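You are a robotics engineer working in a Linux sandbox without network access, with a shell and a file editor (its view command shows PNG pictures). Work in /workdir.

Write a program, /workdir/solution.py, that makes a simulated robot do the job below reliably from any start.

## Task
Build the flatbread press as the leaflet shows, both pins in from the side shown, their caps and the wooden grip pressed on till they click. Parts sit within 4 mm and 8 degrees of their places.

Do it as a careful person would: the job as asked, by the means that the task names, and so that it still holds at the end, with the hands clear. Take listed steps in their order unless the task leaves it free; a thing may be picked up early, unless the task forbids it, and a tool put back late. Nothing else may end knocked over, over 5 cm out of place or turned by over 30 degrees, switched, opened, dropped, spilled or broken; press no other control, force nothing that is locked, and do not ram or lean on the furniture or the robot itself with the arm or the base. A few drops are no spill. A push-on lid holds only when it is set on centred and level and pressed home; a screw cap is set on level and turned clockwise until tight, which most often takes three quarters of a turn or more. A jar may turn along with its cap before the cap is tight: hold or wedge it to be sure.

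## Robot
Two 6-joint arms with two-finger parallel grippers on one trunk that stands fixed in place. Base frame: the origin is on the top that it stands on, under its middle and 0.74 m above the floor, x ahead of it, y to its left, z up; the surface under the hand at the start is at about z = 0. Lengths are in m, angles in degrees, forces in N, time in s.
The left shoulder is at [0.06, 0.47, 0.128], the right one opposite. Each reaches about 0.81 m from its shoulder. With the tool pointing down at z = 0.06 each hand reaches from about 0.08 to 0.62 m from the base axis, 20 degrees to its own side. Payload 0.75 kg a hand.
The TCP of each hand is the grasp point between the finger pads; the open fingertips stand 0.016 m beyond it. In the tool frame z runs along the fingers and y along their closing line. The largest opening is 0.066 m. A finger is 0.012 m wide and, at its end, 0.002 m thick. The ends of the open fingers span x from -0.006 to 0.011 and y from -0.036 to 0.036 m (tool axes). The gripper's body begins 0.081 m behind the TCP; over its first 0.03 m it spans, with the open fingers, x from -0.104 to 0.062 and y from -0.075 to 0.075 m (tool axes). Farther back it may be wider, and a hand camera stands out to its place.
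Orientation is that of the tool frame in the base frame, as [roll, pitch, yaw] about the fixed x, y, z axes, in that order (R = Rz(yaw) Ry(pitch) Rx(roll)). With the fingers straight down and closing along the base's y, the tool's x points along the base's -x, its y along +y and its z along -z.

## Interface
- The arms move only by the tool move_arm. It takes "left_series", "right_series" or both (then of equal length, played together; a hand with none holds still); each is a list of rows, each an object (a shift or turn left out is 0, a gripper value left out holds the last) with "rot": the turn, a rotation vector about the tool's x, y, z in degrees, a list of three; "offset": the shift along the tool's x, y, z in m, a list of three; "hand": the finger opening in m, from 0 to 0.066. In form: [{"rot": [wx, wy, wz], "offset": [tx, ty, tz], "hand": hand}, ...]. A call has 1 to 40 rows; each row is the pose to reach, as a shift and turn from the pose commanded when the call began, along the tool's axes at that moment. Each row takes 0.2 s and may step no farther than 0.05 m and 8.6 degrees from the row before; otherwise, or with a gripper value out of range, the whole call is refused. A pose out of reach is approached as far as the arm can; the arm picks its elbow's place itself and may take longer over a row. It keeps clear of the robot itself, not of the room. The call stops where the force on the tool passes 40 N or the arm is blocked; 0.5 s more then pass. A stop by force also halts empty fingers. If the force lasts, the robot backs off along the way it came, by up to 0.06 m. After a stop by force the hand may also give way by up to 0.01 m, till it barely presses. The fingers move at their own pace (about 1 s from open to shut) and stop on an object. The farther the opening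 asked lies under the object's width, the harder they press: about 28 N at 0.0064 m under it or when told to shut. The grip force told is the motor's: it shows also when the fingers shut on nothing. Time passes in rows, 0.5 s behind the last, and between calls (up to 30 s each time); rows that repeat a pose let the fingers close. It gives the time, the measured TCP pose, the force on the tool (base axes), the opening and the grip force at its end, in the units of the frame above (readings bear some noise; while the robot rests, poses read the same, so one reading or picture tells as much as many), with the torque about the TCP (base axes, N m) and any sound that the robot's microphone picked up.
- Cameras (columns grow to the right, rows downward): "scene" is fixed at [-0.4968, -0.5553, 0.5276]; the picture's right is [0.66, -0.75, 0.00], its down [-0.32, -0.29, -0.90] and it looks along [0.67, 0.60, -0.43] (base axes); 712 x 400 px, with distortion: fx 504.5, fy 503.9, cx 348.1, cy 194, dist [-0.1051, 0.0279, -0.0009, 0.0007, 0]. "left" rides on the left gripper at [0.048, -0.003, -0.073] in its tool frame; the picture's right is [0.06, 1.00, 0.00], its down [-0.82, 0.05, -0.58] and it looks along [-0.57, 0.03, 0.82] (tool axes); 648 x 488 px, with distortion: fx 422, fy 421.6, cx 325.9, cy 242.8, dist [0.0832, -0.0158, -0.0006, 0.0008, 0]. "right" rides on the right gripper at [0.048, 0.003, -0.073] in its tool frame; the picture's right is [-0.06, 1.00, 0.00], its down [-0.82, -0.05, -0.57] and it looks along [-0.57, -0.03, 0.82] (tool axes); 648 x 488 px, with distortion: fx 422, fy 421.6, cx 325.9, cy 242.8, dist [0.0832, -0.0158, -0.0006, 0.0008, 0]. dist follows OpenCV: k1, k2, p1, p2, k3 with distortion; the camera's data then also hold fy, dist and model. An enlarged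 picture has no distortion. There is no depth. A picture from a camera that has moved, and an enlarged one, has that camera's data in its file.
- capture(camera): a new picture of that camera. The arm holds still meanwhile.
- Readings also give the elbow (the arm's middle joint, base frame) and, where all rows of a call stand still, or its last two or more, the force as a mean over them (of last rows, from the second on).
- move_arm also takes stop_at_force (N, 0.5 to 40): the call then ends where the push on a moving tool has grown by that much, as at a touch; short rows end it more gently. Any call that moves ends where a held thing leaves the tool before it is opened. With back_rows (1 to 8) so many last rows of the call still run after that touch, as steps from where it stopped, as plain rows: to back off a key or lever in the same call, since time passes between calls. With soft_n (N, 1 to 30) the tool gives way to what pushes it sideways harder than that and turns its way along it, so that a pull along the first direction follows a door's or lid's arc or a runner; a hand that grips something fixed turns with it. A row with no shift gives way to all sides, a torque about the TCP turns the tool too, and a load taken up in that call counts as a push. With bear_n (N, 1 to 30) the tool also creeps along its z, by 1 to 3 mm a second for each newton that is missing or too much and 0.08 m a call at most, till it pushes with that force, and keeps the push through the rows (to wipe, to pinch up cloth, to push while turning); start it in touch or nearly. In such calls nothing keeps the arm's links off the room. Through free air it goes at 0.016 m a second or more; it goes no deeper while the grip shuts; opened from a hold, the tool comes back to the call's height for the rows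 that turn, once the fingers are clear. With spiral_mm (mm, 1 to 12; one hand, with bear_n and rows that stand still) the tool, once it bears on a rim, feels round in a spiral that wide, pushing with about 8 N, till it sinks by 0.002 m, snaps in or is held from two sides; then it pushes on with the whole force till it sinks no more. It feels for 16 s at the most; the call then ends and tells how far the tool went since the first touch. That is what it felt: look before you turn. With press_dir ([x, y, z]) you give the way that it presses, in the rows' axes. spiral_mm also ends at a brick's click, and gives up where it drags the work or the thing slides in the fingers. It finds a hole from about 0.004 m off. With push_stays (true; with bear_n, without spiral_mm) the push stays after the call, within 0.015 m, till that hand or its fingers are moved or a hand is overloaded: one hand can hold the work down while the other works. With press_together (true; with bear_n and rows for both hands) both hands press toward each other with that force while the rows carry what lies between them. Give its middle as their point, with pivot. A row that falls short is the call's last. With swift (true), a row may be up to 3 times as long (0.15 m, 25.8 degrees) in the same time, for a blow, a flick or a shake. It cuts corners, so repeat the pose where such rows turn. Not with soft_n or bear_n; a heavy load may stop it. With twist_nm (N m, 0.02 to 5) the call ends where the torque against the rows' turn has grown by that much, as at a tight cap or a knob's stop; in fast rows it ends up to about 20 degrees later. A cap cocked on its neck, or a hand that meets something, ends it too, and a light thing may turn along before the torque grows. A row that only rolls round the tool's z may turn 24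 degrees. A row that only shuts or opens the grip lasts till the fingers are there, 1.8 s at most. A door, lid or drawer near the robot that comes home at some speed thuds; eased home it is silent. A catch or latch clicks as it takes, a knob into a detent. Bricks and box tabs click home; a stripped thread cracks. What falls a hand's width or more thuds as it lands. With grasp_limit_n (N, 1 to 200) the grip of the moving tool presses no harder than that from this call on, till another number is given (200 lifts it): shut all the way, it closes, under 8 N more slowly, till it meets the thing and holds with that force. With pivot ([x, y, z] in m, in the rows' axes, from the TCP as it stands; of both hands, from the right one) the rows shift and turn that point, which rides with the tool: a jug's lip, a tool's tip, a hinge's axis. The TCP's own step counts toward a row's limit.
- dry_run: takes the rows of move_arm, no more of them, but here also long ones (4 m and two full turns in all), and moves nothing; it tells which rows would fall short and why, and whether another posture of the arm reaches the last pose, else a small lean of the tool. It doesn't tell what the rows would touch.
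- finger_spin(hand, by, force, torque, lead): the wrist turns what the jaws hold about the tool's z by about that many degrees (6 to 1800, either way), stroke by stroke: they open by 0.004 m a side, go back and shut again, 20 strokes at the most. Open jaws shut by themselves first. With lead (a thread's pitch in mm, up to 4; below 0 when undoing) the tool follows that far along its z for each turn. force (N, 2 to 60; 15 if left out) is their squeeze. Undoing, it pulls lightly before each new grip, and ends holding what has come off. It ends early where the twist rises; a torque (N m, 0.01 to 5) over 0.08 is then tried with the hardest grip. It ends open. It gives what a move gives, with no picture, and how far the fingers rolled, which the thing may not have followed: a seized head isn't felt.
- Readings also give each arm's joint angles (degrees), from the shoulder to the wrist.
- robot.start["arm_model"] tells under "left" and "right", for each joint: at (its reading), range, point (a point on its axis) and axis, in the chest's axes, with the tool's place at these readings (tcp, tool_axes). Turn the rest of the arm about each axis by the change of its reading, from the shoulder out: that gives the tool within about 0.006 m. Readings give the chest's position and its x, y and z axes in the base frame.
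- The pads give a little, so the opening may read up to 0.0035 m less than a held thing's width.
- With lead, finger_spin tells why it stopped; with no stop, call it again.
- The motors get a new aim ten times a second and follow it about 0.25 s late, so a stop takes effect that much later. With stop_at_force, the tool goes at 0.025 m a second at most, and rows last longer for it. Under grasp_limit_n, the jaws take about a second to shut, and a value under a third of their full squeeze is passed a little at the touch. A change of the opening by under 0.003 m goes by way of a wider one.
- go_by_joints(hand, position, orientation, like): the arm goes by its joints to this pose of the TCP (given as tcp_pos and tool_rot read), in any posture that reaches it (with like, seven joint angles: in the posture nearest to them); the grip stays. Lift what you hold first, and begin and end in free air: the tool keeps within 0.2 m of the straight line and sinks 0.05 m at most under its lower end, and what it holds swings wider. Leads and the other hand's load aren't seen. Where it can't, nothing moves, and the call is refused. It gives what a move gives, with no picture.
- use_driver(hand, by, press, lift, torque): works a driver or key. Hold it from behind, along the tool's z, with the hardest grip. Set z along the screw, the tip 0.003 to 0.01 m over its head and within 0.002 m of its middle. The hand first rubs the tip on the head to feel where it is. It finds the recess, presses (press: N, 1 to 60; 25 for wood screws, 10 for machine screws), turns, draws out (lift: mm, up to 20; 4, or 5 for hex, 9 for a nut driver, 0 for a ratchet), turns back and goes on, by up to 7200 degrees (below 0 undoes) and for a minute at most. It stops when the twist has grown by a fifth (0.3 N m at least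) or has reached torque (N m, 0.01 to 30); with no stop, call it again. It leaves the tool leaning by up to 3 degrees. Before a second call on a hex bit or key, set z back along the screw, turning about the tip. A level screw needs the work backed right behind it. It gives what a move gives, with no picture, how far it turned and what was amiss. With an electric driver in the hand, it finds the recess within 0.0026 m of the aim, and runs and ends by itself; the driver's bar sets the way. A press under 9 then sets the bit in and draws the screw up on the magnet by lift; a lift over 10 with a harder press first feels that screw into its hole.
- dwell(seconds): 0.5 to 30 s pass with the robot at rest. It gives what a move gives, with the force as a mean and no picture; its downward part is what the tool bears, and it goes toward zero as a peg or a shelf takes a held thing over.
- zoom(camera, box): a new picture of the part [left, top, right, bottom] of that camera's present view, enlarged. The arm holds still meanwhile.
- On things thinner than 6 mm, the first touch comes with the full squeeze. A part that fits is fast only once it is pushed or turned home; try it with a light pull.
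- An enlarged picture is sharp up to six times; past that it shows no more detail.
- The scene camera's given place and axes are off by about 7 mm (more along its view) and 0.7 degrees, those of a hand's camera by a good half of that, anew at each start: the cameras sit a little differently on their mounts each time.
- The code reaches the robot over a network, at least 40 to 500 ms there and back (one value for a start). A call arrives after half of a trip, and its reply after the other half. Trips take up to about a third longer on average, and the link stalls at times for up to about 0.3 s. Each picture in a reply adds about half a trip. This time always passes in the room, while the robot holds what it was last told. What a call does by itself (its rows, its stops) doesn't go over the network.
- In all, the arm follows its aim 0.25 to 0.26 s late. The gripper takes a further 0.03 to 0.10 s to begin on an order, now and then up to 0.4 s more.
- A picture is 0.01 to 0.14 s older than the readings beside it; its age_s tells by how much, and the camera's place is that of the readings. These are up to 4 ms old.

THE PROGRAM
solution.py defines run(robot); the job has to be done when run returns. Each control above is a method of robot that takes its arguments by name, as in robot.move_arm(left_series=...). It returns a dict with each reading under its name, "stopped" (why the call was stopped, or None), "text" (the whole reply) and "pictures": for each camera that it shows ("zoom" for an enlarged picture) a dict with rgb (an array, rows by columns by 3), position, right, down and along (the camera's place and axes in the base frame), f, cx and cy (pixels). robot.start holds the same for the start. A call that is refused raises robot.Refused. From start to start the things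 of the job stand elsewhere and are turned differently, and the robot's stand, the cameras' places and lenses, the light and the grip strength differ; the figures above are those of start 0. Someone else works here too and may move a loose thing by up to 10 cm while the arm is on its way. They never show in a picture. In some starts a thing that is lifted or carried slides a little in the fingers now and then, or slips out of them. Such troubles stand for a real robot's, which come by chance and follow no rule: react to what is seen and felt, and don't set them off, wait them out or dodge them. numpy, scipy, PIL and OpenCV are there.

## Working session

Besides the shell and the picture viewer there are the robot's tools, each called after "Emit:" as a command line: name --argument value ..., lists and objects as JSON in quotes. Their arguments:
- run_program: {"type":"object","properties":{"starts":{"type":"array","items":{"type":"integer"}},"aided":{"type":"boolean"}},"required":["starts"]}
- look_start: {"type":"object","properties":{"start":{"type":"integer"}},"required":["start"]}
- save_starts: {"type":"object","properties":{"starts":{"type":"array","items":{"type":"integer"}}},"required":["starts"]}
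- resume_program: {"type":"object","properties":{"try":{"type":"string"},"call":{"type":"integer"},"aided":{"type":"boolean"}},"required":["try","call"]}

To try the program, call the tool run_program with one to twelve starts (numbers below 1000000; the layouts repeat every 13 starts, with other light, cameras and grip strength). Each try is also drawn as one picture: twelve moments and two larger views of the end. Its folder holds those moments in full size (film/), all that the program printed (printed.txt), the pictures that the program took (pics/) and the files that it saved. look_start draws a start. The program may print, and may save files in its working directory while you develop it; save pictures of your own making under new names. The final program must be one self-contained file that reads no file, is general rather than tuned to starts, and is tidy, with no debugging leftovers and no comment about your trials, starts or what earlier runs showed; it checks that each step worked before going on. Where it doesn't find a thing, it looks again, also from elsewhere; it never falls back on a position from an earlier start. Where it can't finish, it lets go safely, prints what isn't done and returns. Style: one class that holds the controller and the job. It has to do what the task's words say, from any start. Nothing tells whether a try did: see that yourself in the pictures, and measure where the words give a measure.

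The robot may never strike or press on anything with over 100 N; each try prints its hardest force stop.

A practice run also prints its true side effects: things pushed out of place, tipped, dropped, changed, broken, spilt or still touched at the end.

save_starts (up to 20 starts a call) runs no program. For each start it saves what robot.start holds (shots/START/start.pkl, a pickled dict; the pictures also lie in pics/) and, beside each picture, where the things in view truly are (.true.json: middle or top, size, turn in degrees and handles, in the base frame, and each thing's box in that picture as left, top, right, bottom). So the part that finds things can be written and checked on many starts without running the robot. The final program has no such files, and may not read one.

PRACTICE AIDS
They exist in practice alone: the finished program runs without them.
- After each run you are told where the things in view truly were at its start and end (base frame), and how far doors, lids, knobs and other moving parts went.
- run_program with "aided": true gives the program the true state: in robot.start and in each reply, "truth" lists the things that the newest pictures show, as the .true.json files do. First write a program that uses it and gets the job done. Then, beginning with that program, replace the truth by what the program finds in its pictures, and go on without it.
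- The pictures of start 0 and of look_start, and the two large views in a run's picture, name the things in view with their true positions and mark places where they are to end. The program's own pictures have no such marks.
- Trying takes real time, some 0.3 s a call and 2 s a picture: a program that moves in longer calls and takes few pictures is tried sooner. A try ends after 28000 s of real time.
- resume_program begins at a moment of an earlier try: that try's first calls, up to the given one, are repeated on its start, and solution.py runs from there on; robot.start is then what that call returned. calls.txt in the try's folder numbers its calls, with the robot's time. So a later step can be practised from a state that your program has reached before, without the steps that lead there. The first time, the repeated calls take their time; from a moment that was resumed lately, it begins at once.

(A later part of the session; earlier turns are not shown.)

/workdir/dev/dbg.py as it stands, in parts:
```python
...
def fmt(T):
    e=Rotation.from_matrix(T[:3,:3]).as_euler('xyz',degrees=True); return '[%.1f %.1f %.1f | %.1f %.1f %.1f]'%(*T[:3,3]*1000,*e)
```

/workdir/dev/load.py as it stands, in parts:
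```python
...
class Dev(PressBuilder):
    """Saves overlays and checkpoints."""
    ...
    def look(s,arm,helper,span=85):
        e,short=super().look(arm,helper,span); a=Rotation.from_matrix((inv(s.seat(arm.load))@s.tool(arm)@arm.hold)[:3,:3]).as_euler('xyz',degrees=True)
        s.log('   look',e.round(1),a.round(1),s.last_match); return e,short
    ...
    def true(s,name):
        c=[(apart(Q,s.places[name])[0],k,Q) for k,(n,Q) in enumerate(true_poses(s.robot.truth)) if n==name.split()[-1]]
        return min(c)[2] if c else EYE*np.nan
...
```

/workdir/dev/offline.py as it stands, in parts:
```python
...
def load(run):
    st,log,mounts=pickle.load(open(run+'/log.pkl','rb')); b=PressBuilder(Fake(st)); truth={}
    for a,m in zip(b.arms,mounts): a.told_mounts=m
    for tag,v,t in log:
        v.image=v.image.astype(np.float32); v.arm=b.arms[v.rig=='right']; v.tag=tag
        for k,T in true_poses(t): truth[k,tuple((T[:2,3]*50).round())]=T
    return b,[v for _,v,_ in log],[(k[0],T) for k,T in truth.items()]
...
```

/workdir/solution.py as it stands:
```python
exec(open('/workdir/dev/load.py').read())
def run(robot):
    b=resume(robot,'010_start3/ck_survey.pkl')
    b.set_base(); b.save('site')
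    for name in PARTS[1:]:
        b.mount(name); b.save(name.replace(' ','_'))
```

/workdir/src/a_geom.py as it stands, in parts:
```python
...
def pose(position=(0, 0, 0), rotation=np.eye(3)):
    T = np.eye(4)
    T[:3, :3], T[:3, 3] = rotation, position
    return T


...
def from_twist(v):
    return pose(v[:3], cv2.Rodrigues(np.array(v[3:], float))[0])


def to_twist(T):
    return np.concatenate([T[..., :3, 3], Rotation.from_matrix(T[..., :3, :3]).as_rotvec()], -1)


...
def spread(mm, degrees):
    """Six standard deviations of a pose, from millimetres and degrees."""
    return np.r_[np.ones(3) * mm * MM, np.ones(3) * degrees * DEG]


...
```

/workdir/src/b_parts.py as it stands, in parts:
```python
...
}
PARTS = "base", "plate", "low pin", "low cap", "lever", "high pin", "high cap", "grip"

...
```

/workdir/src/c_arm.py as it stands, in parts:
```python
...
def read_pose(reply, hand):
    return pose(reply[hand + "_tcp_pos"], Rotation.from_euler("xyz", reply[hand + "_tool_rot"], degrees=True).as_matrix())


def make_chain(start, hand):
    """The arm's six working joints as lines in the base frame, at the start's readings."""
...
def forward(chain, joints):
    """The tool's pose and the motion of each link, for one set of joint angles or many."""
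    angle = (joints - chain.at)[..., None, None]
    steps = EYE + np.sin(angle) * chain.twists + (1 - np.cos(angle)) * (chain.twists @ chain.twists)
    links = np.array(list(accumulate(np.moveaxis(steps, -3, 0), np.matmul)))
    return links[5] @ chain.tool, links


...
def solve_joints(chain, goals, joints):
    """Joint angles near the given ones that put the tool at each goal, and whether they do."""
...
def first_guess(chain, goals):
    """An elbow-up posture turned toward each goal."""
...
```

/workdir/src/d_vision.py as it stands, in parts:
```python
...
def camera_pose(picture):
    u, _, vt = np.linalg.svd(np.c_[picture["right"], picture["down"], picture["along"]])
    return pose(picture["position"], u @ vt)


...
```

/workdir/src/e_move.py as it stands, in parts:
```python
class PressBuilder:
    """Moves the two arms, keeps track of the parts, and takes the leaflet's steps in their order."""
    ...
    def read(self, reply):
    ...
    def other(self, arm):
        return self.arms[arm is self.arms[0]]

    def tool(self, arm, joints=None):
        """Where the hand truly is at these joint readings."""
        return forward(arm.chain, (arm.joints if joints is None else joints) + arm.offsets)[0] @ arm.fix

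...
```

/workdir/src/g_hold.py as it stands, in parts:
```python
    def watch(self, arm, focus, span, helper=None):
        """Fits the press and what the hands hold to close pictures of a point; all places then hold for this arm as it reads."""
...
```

```bash
cd /workdir; cat runs/029_start3/pics/111_zoom.json | head -c 900; echo; ls runs/*/ | grep -i pkl | sort | uniq -c; cat dev/a_model.py | head -30; python3 - <<'E'
import pickle
st=pickle.load(open('/workdir/shots/3/start.pkl','rb'))
print(st['arm_model']['right']); print(st['text'][:1500])
E
```

```text
{"position": [0.1118, 0.2889, 0.2625], "right": [-0.3186, 0.9479, -0.0019], "down": [0.7062, 0.2387, 0.6667], "along": [0.6324, 0.211, -0.7453], "f": 633.4, "cx": 314.9, "cy": 355.5, "age_s": 0.024}
     13 cal.pkl
      1 ck_braced.pkl
      1 ck_cap.pkl
      1 ck_grip.pkl
      1 ck_high_cap.pkl
      1 ck_high_pin.pkl
      1 ck_lever.pkl
      1 ck_low_cap.pkl
      1 ck_low_pin.pkl
      2 ck_mouth.pkl
      1 ck_over.pkl
      1 ck_pin.pkl
      2 ck_pin_in.pkl
      2 ck_plate.pkl
      3 ck_site.pkl
      3 ck_survey.pkl
      1 id.pkl
     14 log.pkl
      3 play.pkl
      3 steps.pkl
      2 true.pkl
exec(open('/workdir/dev/par.py').read())
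np.set_printoptions(suppress=True,linewidth=200)
def grav(ch,q):
    T,J=forward(ch,q); return T,J
for run in ('007_start2','007_start16'):
    st,out=pickle.load(open(f'runs/{run}/true.pkl','rb'))
    for h in('right','left'):
        ch=make_chain(st,h); O=[o for o in out if o['h']==h and o['m']>0.75]
        O=[o for k,o in enumerate(O) if o['n']=='move' or k%8==0]
        for mode in ('q','q+tool','q+tool+world','q+tool+grav','q+tool+slope','q+tool+world+slope'):
            A=[];y=[]
            for o in O:
                q=np.array(o['r'][h+'_joint angles'])[ch.used]*DEG; T,J=forward(ch,q)
                Ad=adjoint(inv(o['Tc'])); cols=[J,(adjoint(inv(o['Tc'])@o['W']))[:,[0,1,5]]*0.3]
                if 'tool' in mode: cols.append(np.eye(6)*[.03,.03,.03,.1,.1,.1])
                if 'world' in mode: cols.append(adjoint(inv(o['Tc'])@pose(ch.points[1]))*[.1,.1,.1,.3,.3,.3])
                if 'grav' in mode: g=J[:3].T@T[2,:3]; cols.append(J*g*3)
                if 'slope' in mode: cols.append(J*(q-np.array([1.1,0,2,0,1.1,0])))
                A.append(np.hstack(cols)); y.append(to_twist(inv(o['Tc'])@o['Tt']))
            w=np.tile(1/spread(0.7,0.2),len(O)); A=np.vstack(A)*w[:,None]; y=np.hstack(y)*w
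            x=np.linalg.solve(A.T@A+np.eye(A.shape[1])/0.04**2,A.T@y); r=((y-A@x)/w).reshape(-1,6)/spread(1,1)
            print(run,h,len(O),'%-18s'%mode,np.sqrt((r**2).mean(0)).round(2),(x[:6]/DEG).round(1),(x[9:]/DEG).round(1) if mode in('q+tool+slope','q+tool+grav') else '')
L=pickle.load(open('runs/005_start3/log.pkl','rb'))
for n,r in L[:17]:
    if n=='move': print(r['t'],r['right_tcp_pos'],r['right_tool_rot'],r['right_joint angles'],r['right_contact_force'])
    elif 'right' in r['pictures']: print('     ',r['pictures']['right']['position'])
{'at': [27.06, -22.58, 0.0, 91.91, 0.0, 111.53, 26.93], 'range': [[-175.0, 175.0], [-104.0, 70.0], [0.0, 0.0], [2.0, 178.0], [-175.0, 175.0], [-105.0, 126.0], [-175.0, 175.0]], 'point': [[0.06, -0.47, -0.048], [0.06, -0.47, 0.0], [0.06, -0.47, 0.0], [0.0064, -0.4974, 0.2999], [0.173, -0.4123, 0.3705], [0.2563, -0.3697, 0.4058], [0.2549, -0.3704, 0.3011]], 'axis': [[0.0, 0.0, 1.0], [-0.4549, 0.8905, 0.0], [0.0, 0.0, 0.0], [-0.4549, 0.8905, 0.0], [0.8332, 0.4256, 0.353], [-0.4549, 0.8906, 0.0], [-0.0133, -0.0068, -0.9999]], 'slides': [False, False, False, False, False, False, False], 'tcp': [0.2537, -0.3711, 0.2061], 'tool_axes': [[-0.9999, -0.0015, 0.0125], [-0.0015, 1.0, -0.0068], [-0.0125, -0.0068, -0.9999]]}
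t: 0.0
left_tcp_pos: [0.3947, 0.4705, 0.2023]
left_tool_rot: [-180.0, -1.1, 179.8]
left_contact_force: [0.4, -0.1, 0.3]
left_moment: [-0.03, 0.06, 0.0]
left_grip_width: 0.0659
left_grip_force: 0.1
left_joint angles: [-0.1, -3.7, 0.0, 99.4, 0.0, 85.5, -0.4]
left_elbow: [0.1, 0.4699, 0.4287]
right_tcp_pos: [0.2536, -0.3711, 0.3341]
right_tool_rot: [-179.6, -0.7, -179.9]
right_contact_force: [0.6, -0.1, -0.1]
right_moment: [0.04, 0.04, 0.02]
right_grip_width: 0.0661
right_grip_force: 0.0
right_joint angles: [27.1, -22.6, 0.0, 91.9, 0.0, 111.5, 26.9]
right_elbow: [0.0069, -0.4981, 0.4299]
chest position: [-0.0, 0.0001, 0.128]
chest axes: [[1.0, -0.0004, 0.0], [0.0004, 1.0, 0.0], [0.0, 0.0, 1.0]]
```

```bash
cd /workdir; cat > /tmp/t1.py <<'E'
exec(open('/workdir/dev/load.py').read())
for run in ('007_start2','007_start16'):
    st,out=pickle.load(open(f'runs/{run}/true.pkl','rb'))
    for h in('right','left'):
        ch=make_chain(st,h); E=[]
        for o in out:
            if o['h']!=h: continue
            r=o['r']; q=np.array(r[h+'_joint angles'])[ch.used]*DEG
            E.append(to_twist(inv(forward(ch,q)[0])@read_pose(r,h))/spread(1,1))
        E=np.array(E); print(run,h,len(E),'mean',E.mean(0).round(2),'std',E.std(0).round(2),'max',np.abs(E).max(0).round(2))
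E
python3 /tmp/t1.py
```

```text
007_start2 right 37 mean [ 0.21  0.17  0.04  0.04  0.04 -0.05] std [0.26 0.23 0.25 0.04 0.06 0.04] max [0.85 0.55 0.5  0.12 0.16 0.13]
007_start2 left 37 mean [ 0.04  0.22  0.2   0.01  0.02 -0.02] std [0.25 0.23 0.28 0.04 0.05 0.05] max [0.61 0.66 0.88 0.11 0.12 0.14]
007_start16 right 37 mean [-0.1  -0.03 -0.23  0.05 -0.03 -0.03] std [0.23 0.26 0.26 0.05 0.05 0.06] max [0.55 0.61 0.75 0.14 0.13 0.13]
007_start16 left 37 mean [-0.01 -0.08  0.05 -0.01  0.03  0.03] std [0.22 0.22 0.29 0.05 0.06 0.04] max [0.53 0.54 0.66 0.14 0.15 0.12]
```

```bash
cd /workdir; cat > /tmp/t2.py <<'E'
exec(open('/workdir/dev/load.py').read())
calls=[l.split() for l in open('runs/029_start3/calls.txt')]
pc=[int(c[0]) for c in calls if c[3] in('zoom','capture') and int(c[0])>84]
fs=sorted(glob.glob('runs/029_start3/pics/*.json'),key=lambda f:int(os.path.basename(f).split('_')[0]))
print(len(pc),len(fs))
n,start,d=pickle.load(open('runs/029_start3/ck_lever.pkl','rb'))
arm=d['arms'][1]; told=from_twist(to_twist(np.array(arm.told_mounts)).mean(0))
b=PressBuilder.__new__(PressBuilder); b.__dict__.update(d)
seat=b.places['base']@SEATS['lever']
looks={int(l.split()[0][1:]):l.strip()[:60] for l in open('runs/029_start3/printed.txt') if ' look ' in l}
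for c,f in zip(pc[::-1],fs[::-1]):
    pass
M=dict(zip(pc[::-1],fs[::-1]))
for c in sorted(M):
    if 322<c<431 and c+1 in looks:
        cam=camera_pose(json.load(open(M[c]))); T=cam@inv(told)
        q=solve_joints(arm.chain,T,first_guess(arm.chain,T))[0]
        e=inv(seat)@b.tool(arm,q)@arm.hold
        print(c,calls[c-1][1],fmt(e),(q/DEG).round(2),looks[c+1][9:])
E
python3 /tmp/t2.py
```

```text
215 216
323 534.7 [4.0 -2.1 37.0 | -2.6 -0.4 0.3] [  75.37   24.51   80.4    -3.6    75.05 -100.16] ook [ 3.5 -2.2 36.9] [-0.7 -0.4  0.1] base 0.94 pla
326 537.5 [-0.5 0.0 34.7 | -2.4 -0.5 0.4] [ 75.97  24.81  80.35  -3.6   74.65 -99.63] ook [-1.   0.2 34.8] [-0.8 -0.6  0.5] base 0.95 pla
332 543.5 [0.4 -2.0 22.7 | -2.7 -0.5 0.3] [ 75.83  25.25  82.02  -3.66  72.78 -99.65] ook [-0.2 -2.  22.4] [-1.5 -0.4 -0.1] base 0.97 pla
336 547.5 [0.8 -1.2 24.2 | -2.6 -0.5 0.3] [ 75.79  25.26  81.7   -3.63  72.99 -99.7 ] ook [ 0.3 -1.2 24.1] [-1.5 -0.1 -0.1] base 0.97 pla
340 551.5 [1.0 -1.3 24.2 | -2.6 -0.5 0.3] [ 75.77  25.31  81.65  -3.64  73.07 -99.71] ook [ 0.5 -1.1 23.5] [-1.8 -0.6  0.1] base 0.97 pla
343 554.2 [0.9 -1.4 21.9 | -2.6 -0.5 0.3] [ 75.78  25.35  82.01  -3.66  72.6  -99.65] ook [ 0.4 -1.7 21.6] [-2.1 -0.5 -0.1] base 0.97 pla
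346 556.9 [1.0 -1.4 23.3 | -2.7 -0.5 0.3] [ 75.77  25.35  81.74  -3.66  72.96 -99.68] ook [ 0.4 -1.6 22.8] [-2.4 -0.3  0. ] base 0.98 pla
350 560.9 [1.0 -0.9 23.2 | -2.6 -0.5 0.3] [ 75.78  25.36  81.74  -3.66  72.83 -99.67] ook [ 0.5 -1.1 22.7] [-2.2 -0.2  0.1] base 0.96 pla
353 563.7 [1.0 -0.7 22.2 | -2.4 -0.5 0.3] [ 75.79  25.38  81.9   -3.68  72.54 -99.65] ook [ 0.4 -0.9 21.9] [-2.3 -0.6  0.1] base 0.98 pla
360 571.3 [0.8 -0.9 35.1 | -1.1 0.2 -0.2] [ 75.36  23.72  82.23  -2.67  72.69 -99.91] ook [ 0.3 -1.2 35.3] [ 0.   0.4 -0.3] base 0.95 pla
366 577.4 [0.8 -1.1 23.3 | -0.1 0.0 -0.2] [ 75.36  23.63  84.68  -2.68  69.26 -99.91] ook [ 0.3 -1.3 23.1] [ 1.1  0.3 -0.6] base 0.96 pla
369 580.1 [0.7 -1.1 22.7 | 0.0 0.0 -0.2] [ 75.37  23.59  84.88  -2.68  69.01 -99.89] ook [ 0.2 -1.2 22.4] [ 1.1  0.4 -0.5] base 0.95 pla
372 582.9 [0.6 -1.7 24.4 | -0.3 0.1 -0.2] [ 75.37  23.56  84.58  -2.67  69.61 -99.9 ] ook [ 0.1 -1.8 24.1] [ 0.8  0.4 -0.5] base 0.96 pla
375 585.6 [0.6 -1.4 21.8 | -0.0 0.0 -0.2] [ 75.38  23.62  85.    -2.66  68.9  -99.89] ook [-0.2 -1.5 21.5] [ 1.1  0.1 -0.5] base 0.97 pla
378 588.4 [0.4 -1.0 24.7 | -0.2 0.1 -0.1] [ 75.4   23.65  84.39  -2.67  69.67 -99.89] ook [-0.1 -1.3 24.4] [ 1.   0.3 -0.3] base 0.97 pla
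384 594.5 [1.2 -0.7 23.2 | -0.1 0.1 -0.2] [ 75.31  23.69  84.61  -2.67  69.27 -99.88] ook [ 0.5 -1.3 22.7] [ 1.2  0.4 -0.7] base 0.96 pla
388 598.3 [1.0 -2.0 22.4 | -0.2 0.1 -0.2] [ 75.32  23.61  84.92  -2.67  69.2  -99.89] ook [ 0.3 -1.9 22.4] [ 0.9  0.1 -0.5] base 0.98 pla
393 603.3 [0.9 -1.6 34.2 | -1.1 0.2 -0.2] [ 75.34  23.64  82.56  -2.67  72.45 -99.88] ook [ 0.5 -1.9 34.4] [ 0.5  0.5 -0.4] base 0.95 pla
399 609.4 [0.6 -1.3 23.3 | -0.1 0.1 -0.2] [ 75.37  23.58  84.76  -2.67  69.24 -99.85] ook [ 0.3 -1.6 23. ] [ 1.3  0.4 -0.5] base 0.96 pla
402 612.2 [0.9 -0.7 24.6 | -0.1 0.1 -0.2] [ 75.35  23.64  84.42  -2.66  69.55 -99.89] ook [ 0.3 -1.2 24.4] [ 1.2  0.5 -0.4] base 0.97 pla
405 615.2 [0.8 0.2 23.6 | 0.1 0.0 -0.2] [ 75.37  23.75  84.43  -2.66  69.25 -99.87] ook [ 0.1 -0.3 23.6] [ 1.6 -0.1 -0.2] base 0.96 pla
408 617.9 [0.8 -0.4 17.1 | 0.4 -0.0 -0.2] [ 75.36  23.78  85.7   -2.65  67.57 -99.89] ook [-0.1 -0.6 16.8] [ 1.8 -0.2 -0.5] base 0.98 pla
411 620.6 [0.6 -0.1 15.1 | 0.4 -0.0 -0.2] [ 75.4   23.98  85.77  -2.66  67.33 -99.83] ook [ 0.1 -0.4 14.9] [ 1.3 -0.2 -0.3] base 0.96 pla
414 623.4 [0.9 0.6 13.5 | 0.5 -0.0 -0.2] [ 75.37  24.12  85.85  -2.65  66.98 -99.85] ook [ 0.3  0.3 13.4] [ 1.9 -0.4 -0.3] base 0.96 pla
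417 626.1 [1.1 0.5 10.7 | 0.2 0.0 -0.2] [ 75.35  24.51  85.78  -2.67  67.   -99.84] ook [ 0.3 -0.1 10.7] [ 1.  -0.2 -0.4] base 0.97 pla
421 629.9 [1.6 -0.2 1.9 | -0.0 0.1 -0.4] [ 75.25  25.14  86.59  -2.62  65.8  -99.83] ook [ 0.9 -0.2  1.9] [ 0.3  0.  -0.7] base 0.96 pla
423 631.5 [1.7 0.0 1.9 | -0.0 0.1 -0.4] [ 75.25  25.17  86.53  -2.63  65.81 -99.83] ook [1. 0. 2.] [ 0.1  0.  -0.7] base 0.93 plate 0.9
426 634.2 [1.7 -0.4 2.7 | -0.2 0.1 -0.4] [ 75.23  25.16  86.38  -2.62  66.17 -99.79] ook [ 1.  -0.4  2.5] [-0.2 -0.1 -0.7] base 0.92 pla
429 636.8 [1.2 -0.4 3.0 | -0.2 0.1 -0.4] [ 75.3   25.17  86.31  -2.64  66.26 -99.78] ook [ 0.5 -0.5  2.7] [-0.1 -0.1 -0.6] base 0.93 pla
```

```bash
cd /workdir; ls runs/*/steps.pkl runs/*/play.pkl runs/*/id.pkl; cat runs/021_start3/solution.py; cat dev/a_steps.py; sed -n 330,345p runs/029_start3/calls.txt
```

```text
runs/016_start3/steps.pkl
runs/017_start3/steps.pkl
runs/018_start3/steps.pkl
runs/020_start3/id.pkl
runs/021_start14/play.pkl
runs/021_start15/play.pkl
runs/021_start3/play.pkl
exec(open('/workdir/dev/load.py').read())
def run(robot):
    b=Dev(Rec(robot)); out=[]
    for arm in b.arms: b.park(arm)
    for arm in b.arms:
        x0,y0,_=arm.chain.points[0]; s=np.sign(y0)
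        for r,z,tilt in ((0.25,0.14,-10),(0.35,0.14,0),(0.45,0.14,0),(0.55,0.14,0),(0.55,0.16,40),(0.45,0.16,40)):
            T=pose((x0+r*0.33,y0-s*r*0.944,z))@pointing(-71*s,tilt)
            q,free=b.solve(arm,T); b.travel(arm,q); a0=arm.aim.copy(); E=[]
            for sg in (1,-1,1,-1):
                b.send([(arm,(a0+sg*np.array([1.5,1.8,-1.8,1.5,1.5,1.5])*DEG)[None])],pace=6,rest=1); E.append((arm.aim-arm.joints)/DEG)
            E=np.array(E); P=np.abs(E[1]+E[3]-2*E[2])/4
            print(arm.hand[0],r,tilt,'P',P.round(2),'q',(q/DEG).round()[[1,2,4]]); out.append((arm.hand,arm.chain,q,P,E))
            arm.aim=arm.joints+np.clip(arm.aim-arm.joints,-PLAY,PLAY)
        b.park(arm)
    pickle.dump(out,open('play.pkl','wb'))
exec(open('/workdir/dev/par.py').read())
import glob
np.set_printoptions(suppress=True,linewidth=200)
L=pickle.load(open(sys.argv[1]+'/log.pkl','rb')); st=L[0][1]; h0=sys.argv[2]
ch=make_chain(st,h0); cum=0; q0=None
for n,r in L:
    if n=='move' and q0 is None: last=r
    if type(n) is tuple and n[1]==h0:
        if q0 is None: q0=solve_joints(ch,read_pose(last,h0),np.array(last[h0+'_joint angles'])[ch.used]*DEG)
        cum+=n[2]; T=read_pose(r,h0); q=solve_joints(ch,T,q0); J=forward(ch,q)[1]
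        tau=J.T@np.r_[T[:3,:3].T@r[h0+'_contact_force'],T[:3,:3].T@r[h0+'_moment']]
        print('%5.2f'%cum,((q-q0)/DEG).round(2),tau.round(2))
330 542.0 s move_arm
331 543.1 s move_arm
332 543.5 s zoom
333 544.2 s zoom
334 545.8 s move_arm
335 547.0 s move_arm
336 547.5 s zoom
337 548.1 s zoom
338 549.8 s move_arm
339 550.9 s move_arm
340 551.5 s zoom
341 552.1 s zoom
342 553.7 s move_arm
343 554.2 s zoom
344 554.8 s zoom
345 556.5 s move_arm
```

```bash
cd /workdir; cat > dev/replay029.py <<'E'
exec(open('/workdir/dev/load.py').read())
from PIL import Image
RUN='runs/029_start3'
calls=[l.split() for l in open(RUN+'/calls.txt')]
pc=[int(c[0]) for c in calls if c[3] in('zoom','capture') and int(c[0])>84]
fs=sorted(glob.glob(RUN+'/pics/*.json'),key=lambda f:int(os.path.basename(f).split('_')[0]))
M=dict(zip(pc[::-1],fs[::-1]))
class FakeRobot:
    def __init__(s,start): s.start=start; s.n=0; s.t=0; s.queue=[]; s.Refused=Exception
    def pic(s):
        s.n=s.queue.pop(0); p=json.load(open(M[s.n])); p['rgb']=np.array(Image.open(M[s.n][:-4]+'png').convert('RGB')); return p
    def zoom(s,camera,box): return {'pictures':{'zoom':s.pic()}}
    def capture(s,camera): return {'pictures':{camera:s.pic()}}
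def session(ck,name,hand,hold,width,looks):
    n,start,d=pickle.load(open(f'/workdir/{RUN}/ck_{ck}.pkl','rb')); b=Dev.__new__(Dev); b.__dict__.update(d); b.robot=FakeRobot(start); b.views=[]
    arm=b.arms[hand=='right']; idle=b.other(arm); arm.bias=idle.bias=EYE; arm.load=name; arm.width=width; idle.width=66
    arm.hold=pose(np.array(hold[:3])*MM,Rotation.from_euler('xyz',hold[3:],degrees=True).as_matrix()); b.places.pop(name)
    def put(a,c):
        T=camera_pose(json.load(open(M[c])))@inv(from_twist(to_twist(np.array(a.told_mounts)).mean(0))); a.joints=solve_joints(a.chain,T,first_guess(a.chain,T))[0]
    put(idle,looks[0]); b.robot.queue=[looks[0]]; b.watch(idle,np.zeros(3),150)
    for c in looks[1:]:
        put(arm,c-1); put(idle,c); b.robot.queue=[c-1,c]; t=time.process_time(); b.look(arm,idle,125 if c in looks[1:3] else 85); print('      cpu %.1f'%(time.process_time()-t))
W=sorted(int(f.split('/')[-1][:4]) for f in glob.glob(RUN+'/ov/*watch.jpg'))
S={'plate':('site','plate','left',[12.3,-0.1,29.2,179.6,1.3,-179.7],15.7,97,136),
   'lpin':('plate','low pin','right',[0.4,0,8.3,-179.6,-3.7,-179.7],18.3,160,207),
   'lcap':('low_pin','low cap','left',[3.2,0,12,-178.7,-24.1,179.2],18.6,236,263),
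   'lever':('low_cap','lever','right',[-99.9,-0.6,12.2,-179.2,0.2,0.3],15.7,318,354),
   'hpin':('lever','high pin','right',[0.3,0,8.8,-179.8,-10,180],18.7,450,516),
   'hcap':('high_pin','high cap','left',[3.1,0,11.3,-179.4,-24.3,179.7],18.7,535,559),
   'grip':('high_cap','grip','right',[-4.3,0,10.2,179,-0.6,-179.7],22.9,600,624)}
M={k:os.path.abspath(v) for k,v in M.items()}
os.makedirs('/tmp/rp',exist_ok=True); os.chdir('/tmp/rp')
for k in sys.argv[1:]:
    *a,lo,hi=S[k]; print('==',k); session(*a,[c for c in W if lo<=c<=hi])
E
python3 dev/replay029.py hpin | paste - - | cut -c1-150
```

```text
== hpin	#454    look [-65.6  -1.7  -0.5] [14.7  0.2 -1.6] base 0.87 plate 0.45 lever 0.77 hpin 0.89
      cpu 0.7	#457    look [-67.6  -0.5   0.7] [14.8  0.1 -0.1] base 0.88 plate 0.77 lever 0.77 hpin 0.88
      cpu 0.7	#463    look [-56.3   0.4  -0.4] [14.5 -0.9 -0.6] base 0.85 plate 0.80 lever 0.77 hpin 0.90
      cpu 0.6	#466    look [-51.    0.2   0.2] [14.2 -0.6 -0.7] base 0.87 plate 0.83 lever 0.77 hpin 0.87
      cpu 0.5	#470    look [-45.9   0.5   2. ] [15.2 -2.1 -0.1] base 0.81 plate 0.73 lever 0.74 hpin 0.88
      cpu 0.5	#474    look [-35.9   0.9   3.9] [13.6 -3.1 -0.1] base 0.82 plate 0.72 lever 0.68 hpin 0.91
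      cpu 0.5	#478    look [-27.9   0.7   6.3] [13.6 -4.8 -0.3] base 0.83 plate 0.75 lever 0.70 hpin 0.92
      cpu 0.5	#482    look [-22.5   1.2   5.3] [13.9 -4.1  0.5] base 0.83 plate 0.80 lever 0.71 hpin 0.95
      cpu 0.5	#486    look [-16.8   1.1   6.4] [13.7 -5.1  0.5] base 0.82 plate 0.82 lever 0.72 hpin 0.93
      cpu 0.6	#489    look [-14.9   1.1   6.5] [13.5 -5.4  0.4] base 0.80 plate 0.79 lever 0.71 hpin 0.93
      cpu 0.6	#492    look [-13.3   1.5   5.9] [13.3 -4.9  0.8] base 0.82 plate 0.81 lever 0.72 hpin 0.90
      cpu 0.6	#495    look [-11.8   1.    6.3] [12.8 -5.3  0.2] base 0.77 plate 0.76 lever 0.72 hpin 0.81
      cpu 0.6	#498    look [-10.1   1.4   5.8] [12.6 -4.8  1.5] base 0.85 plate 0.66 lever 0.78 hpin 0.78
      cpu 0.6	#501    look [-9.7  1.1  4.7] [12.  -2.8  1.2] base 0.79 plate 0.70 lever 0.79 hpin 0.85
      cpu 0.6	#504    look [-7.8  1.8  4.7] [12.1 -3.2  1.9] base 0.82 plate 0.68 lever 0.79 hpin 0.89
      cpu 0.6	#507    look [-3.5  1.7  5.5] [12.5 -3.8 -0.3] base 0.75 plate 0.75 lever 0.79 hpin 0.86
      cpu 1.2	#510    look [-1.3  1.6  5.8] [11.8 -4.1 -0.8] base 0.73 plate 0.68 lever 0.76 hpin 0.81
      cpu 2.5	#513    look [1.6 1.8 6.2] [11.9 -3.9 -0.3] base 0.80 plate 0.68 lever 0.78 hpin 0.76
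      cpu 0.6	#516    look [3.3 1.5 5.5] [11.4 -2.8 -0.7] base 0.81 plate 0.68 lever 0.82 hpin 0.81
      cpu 0.6	
```

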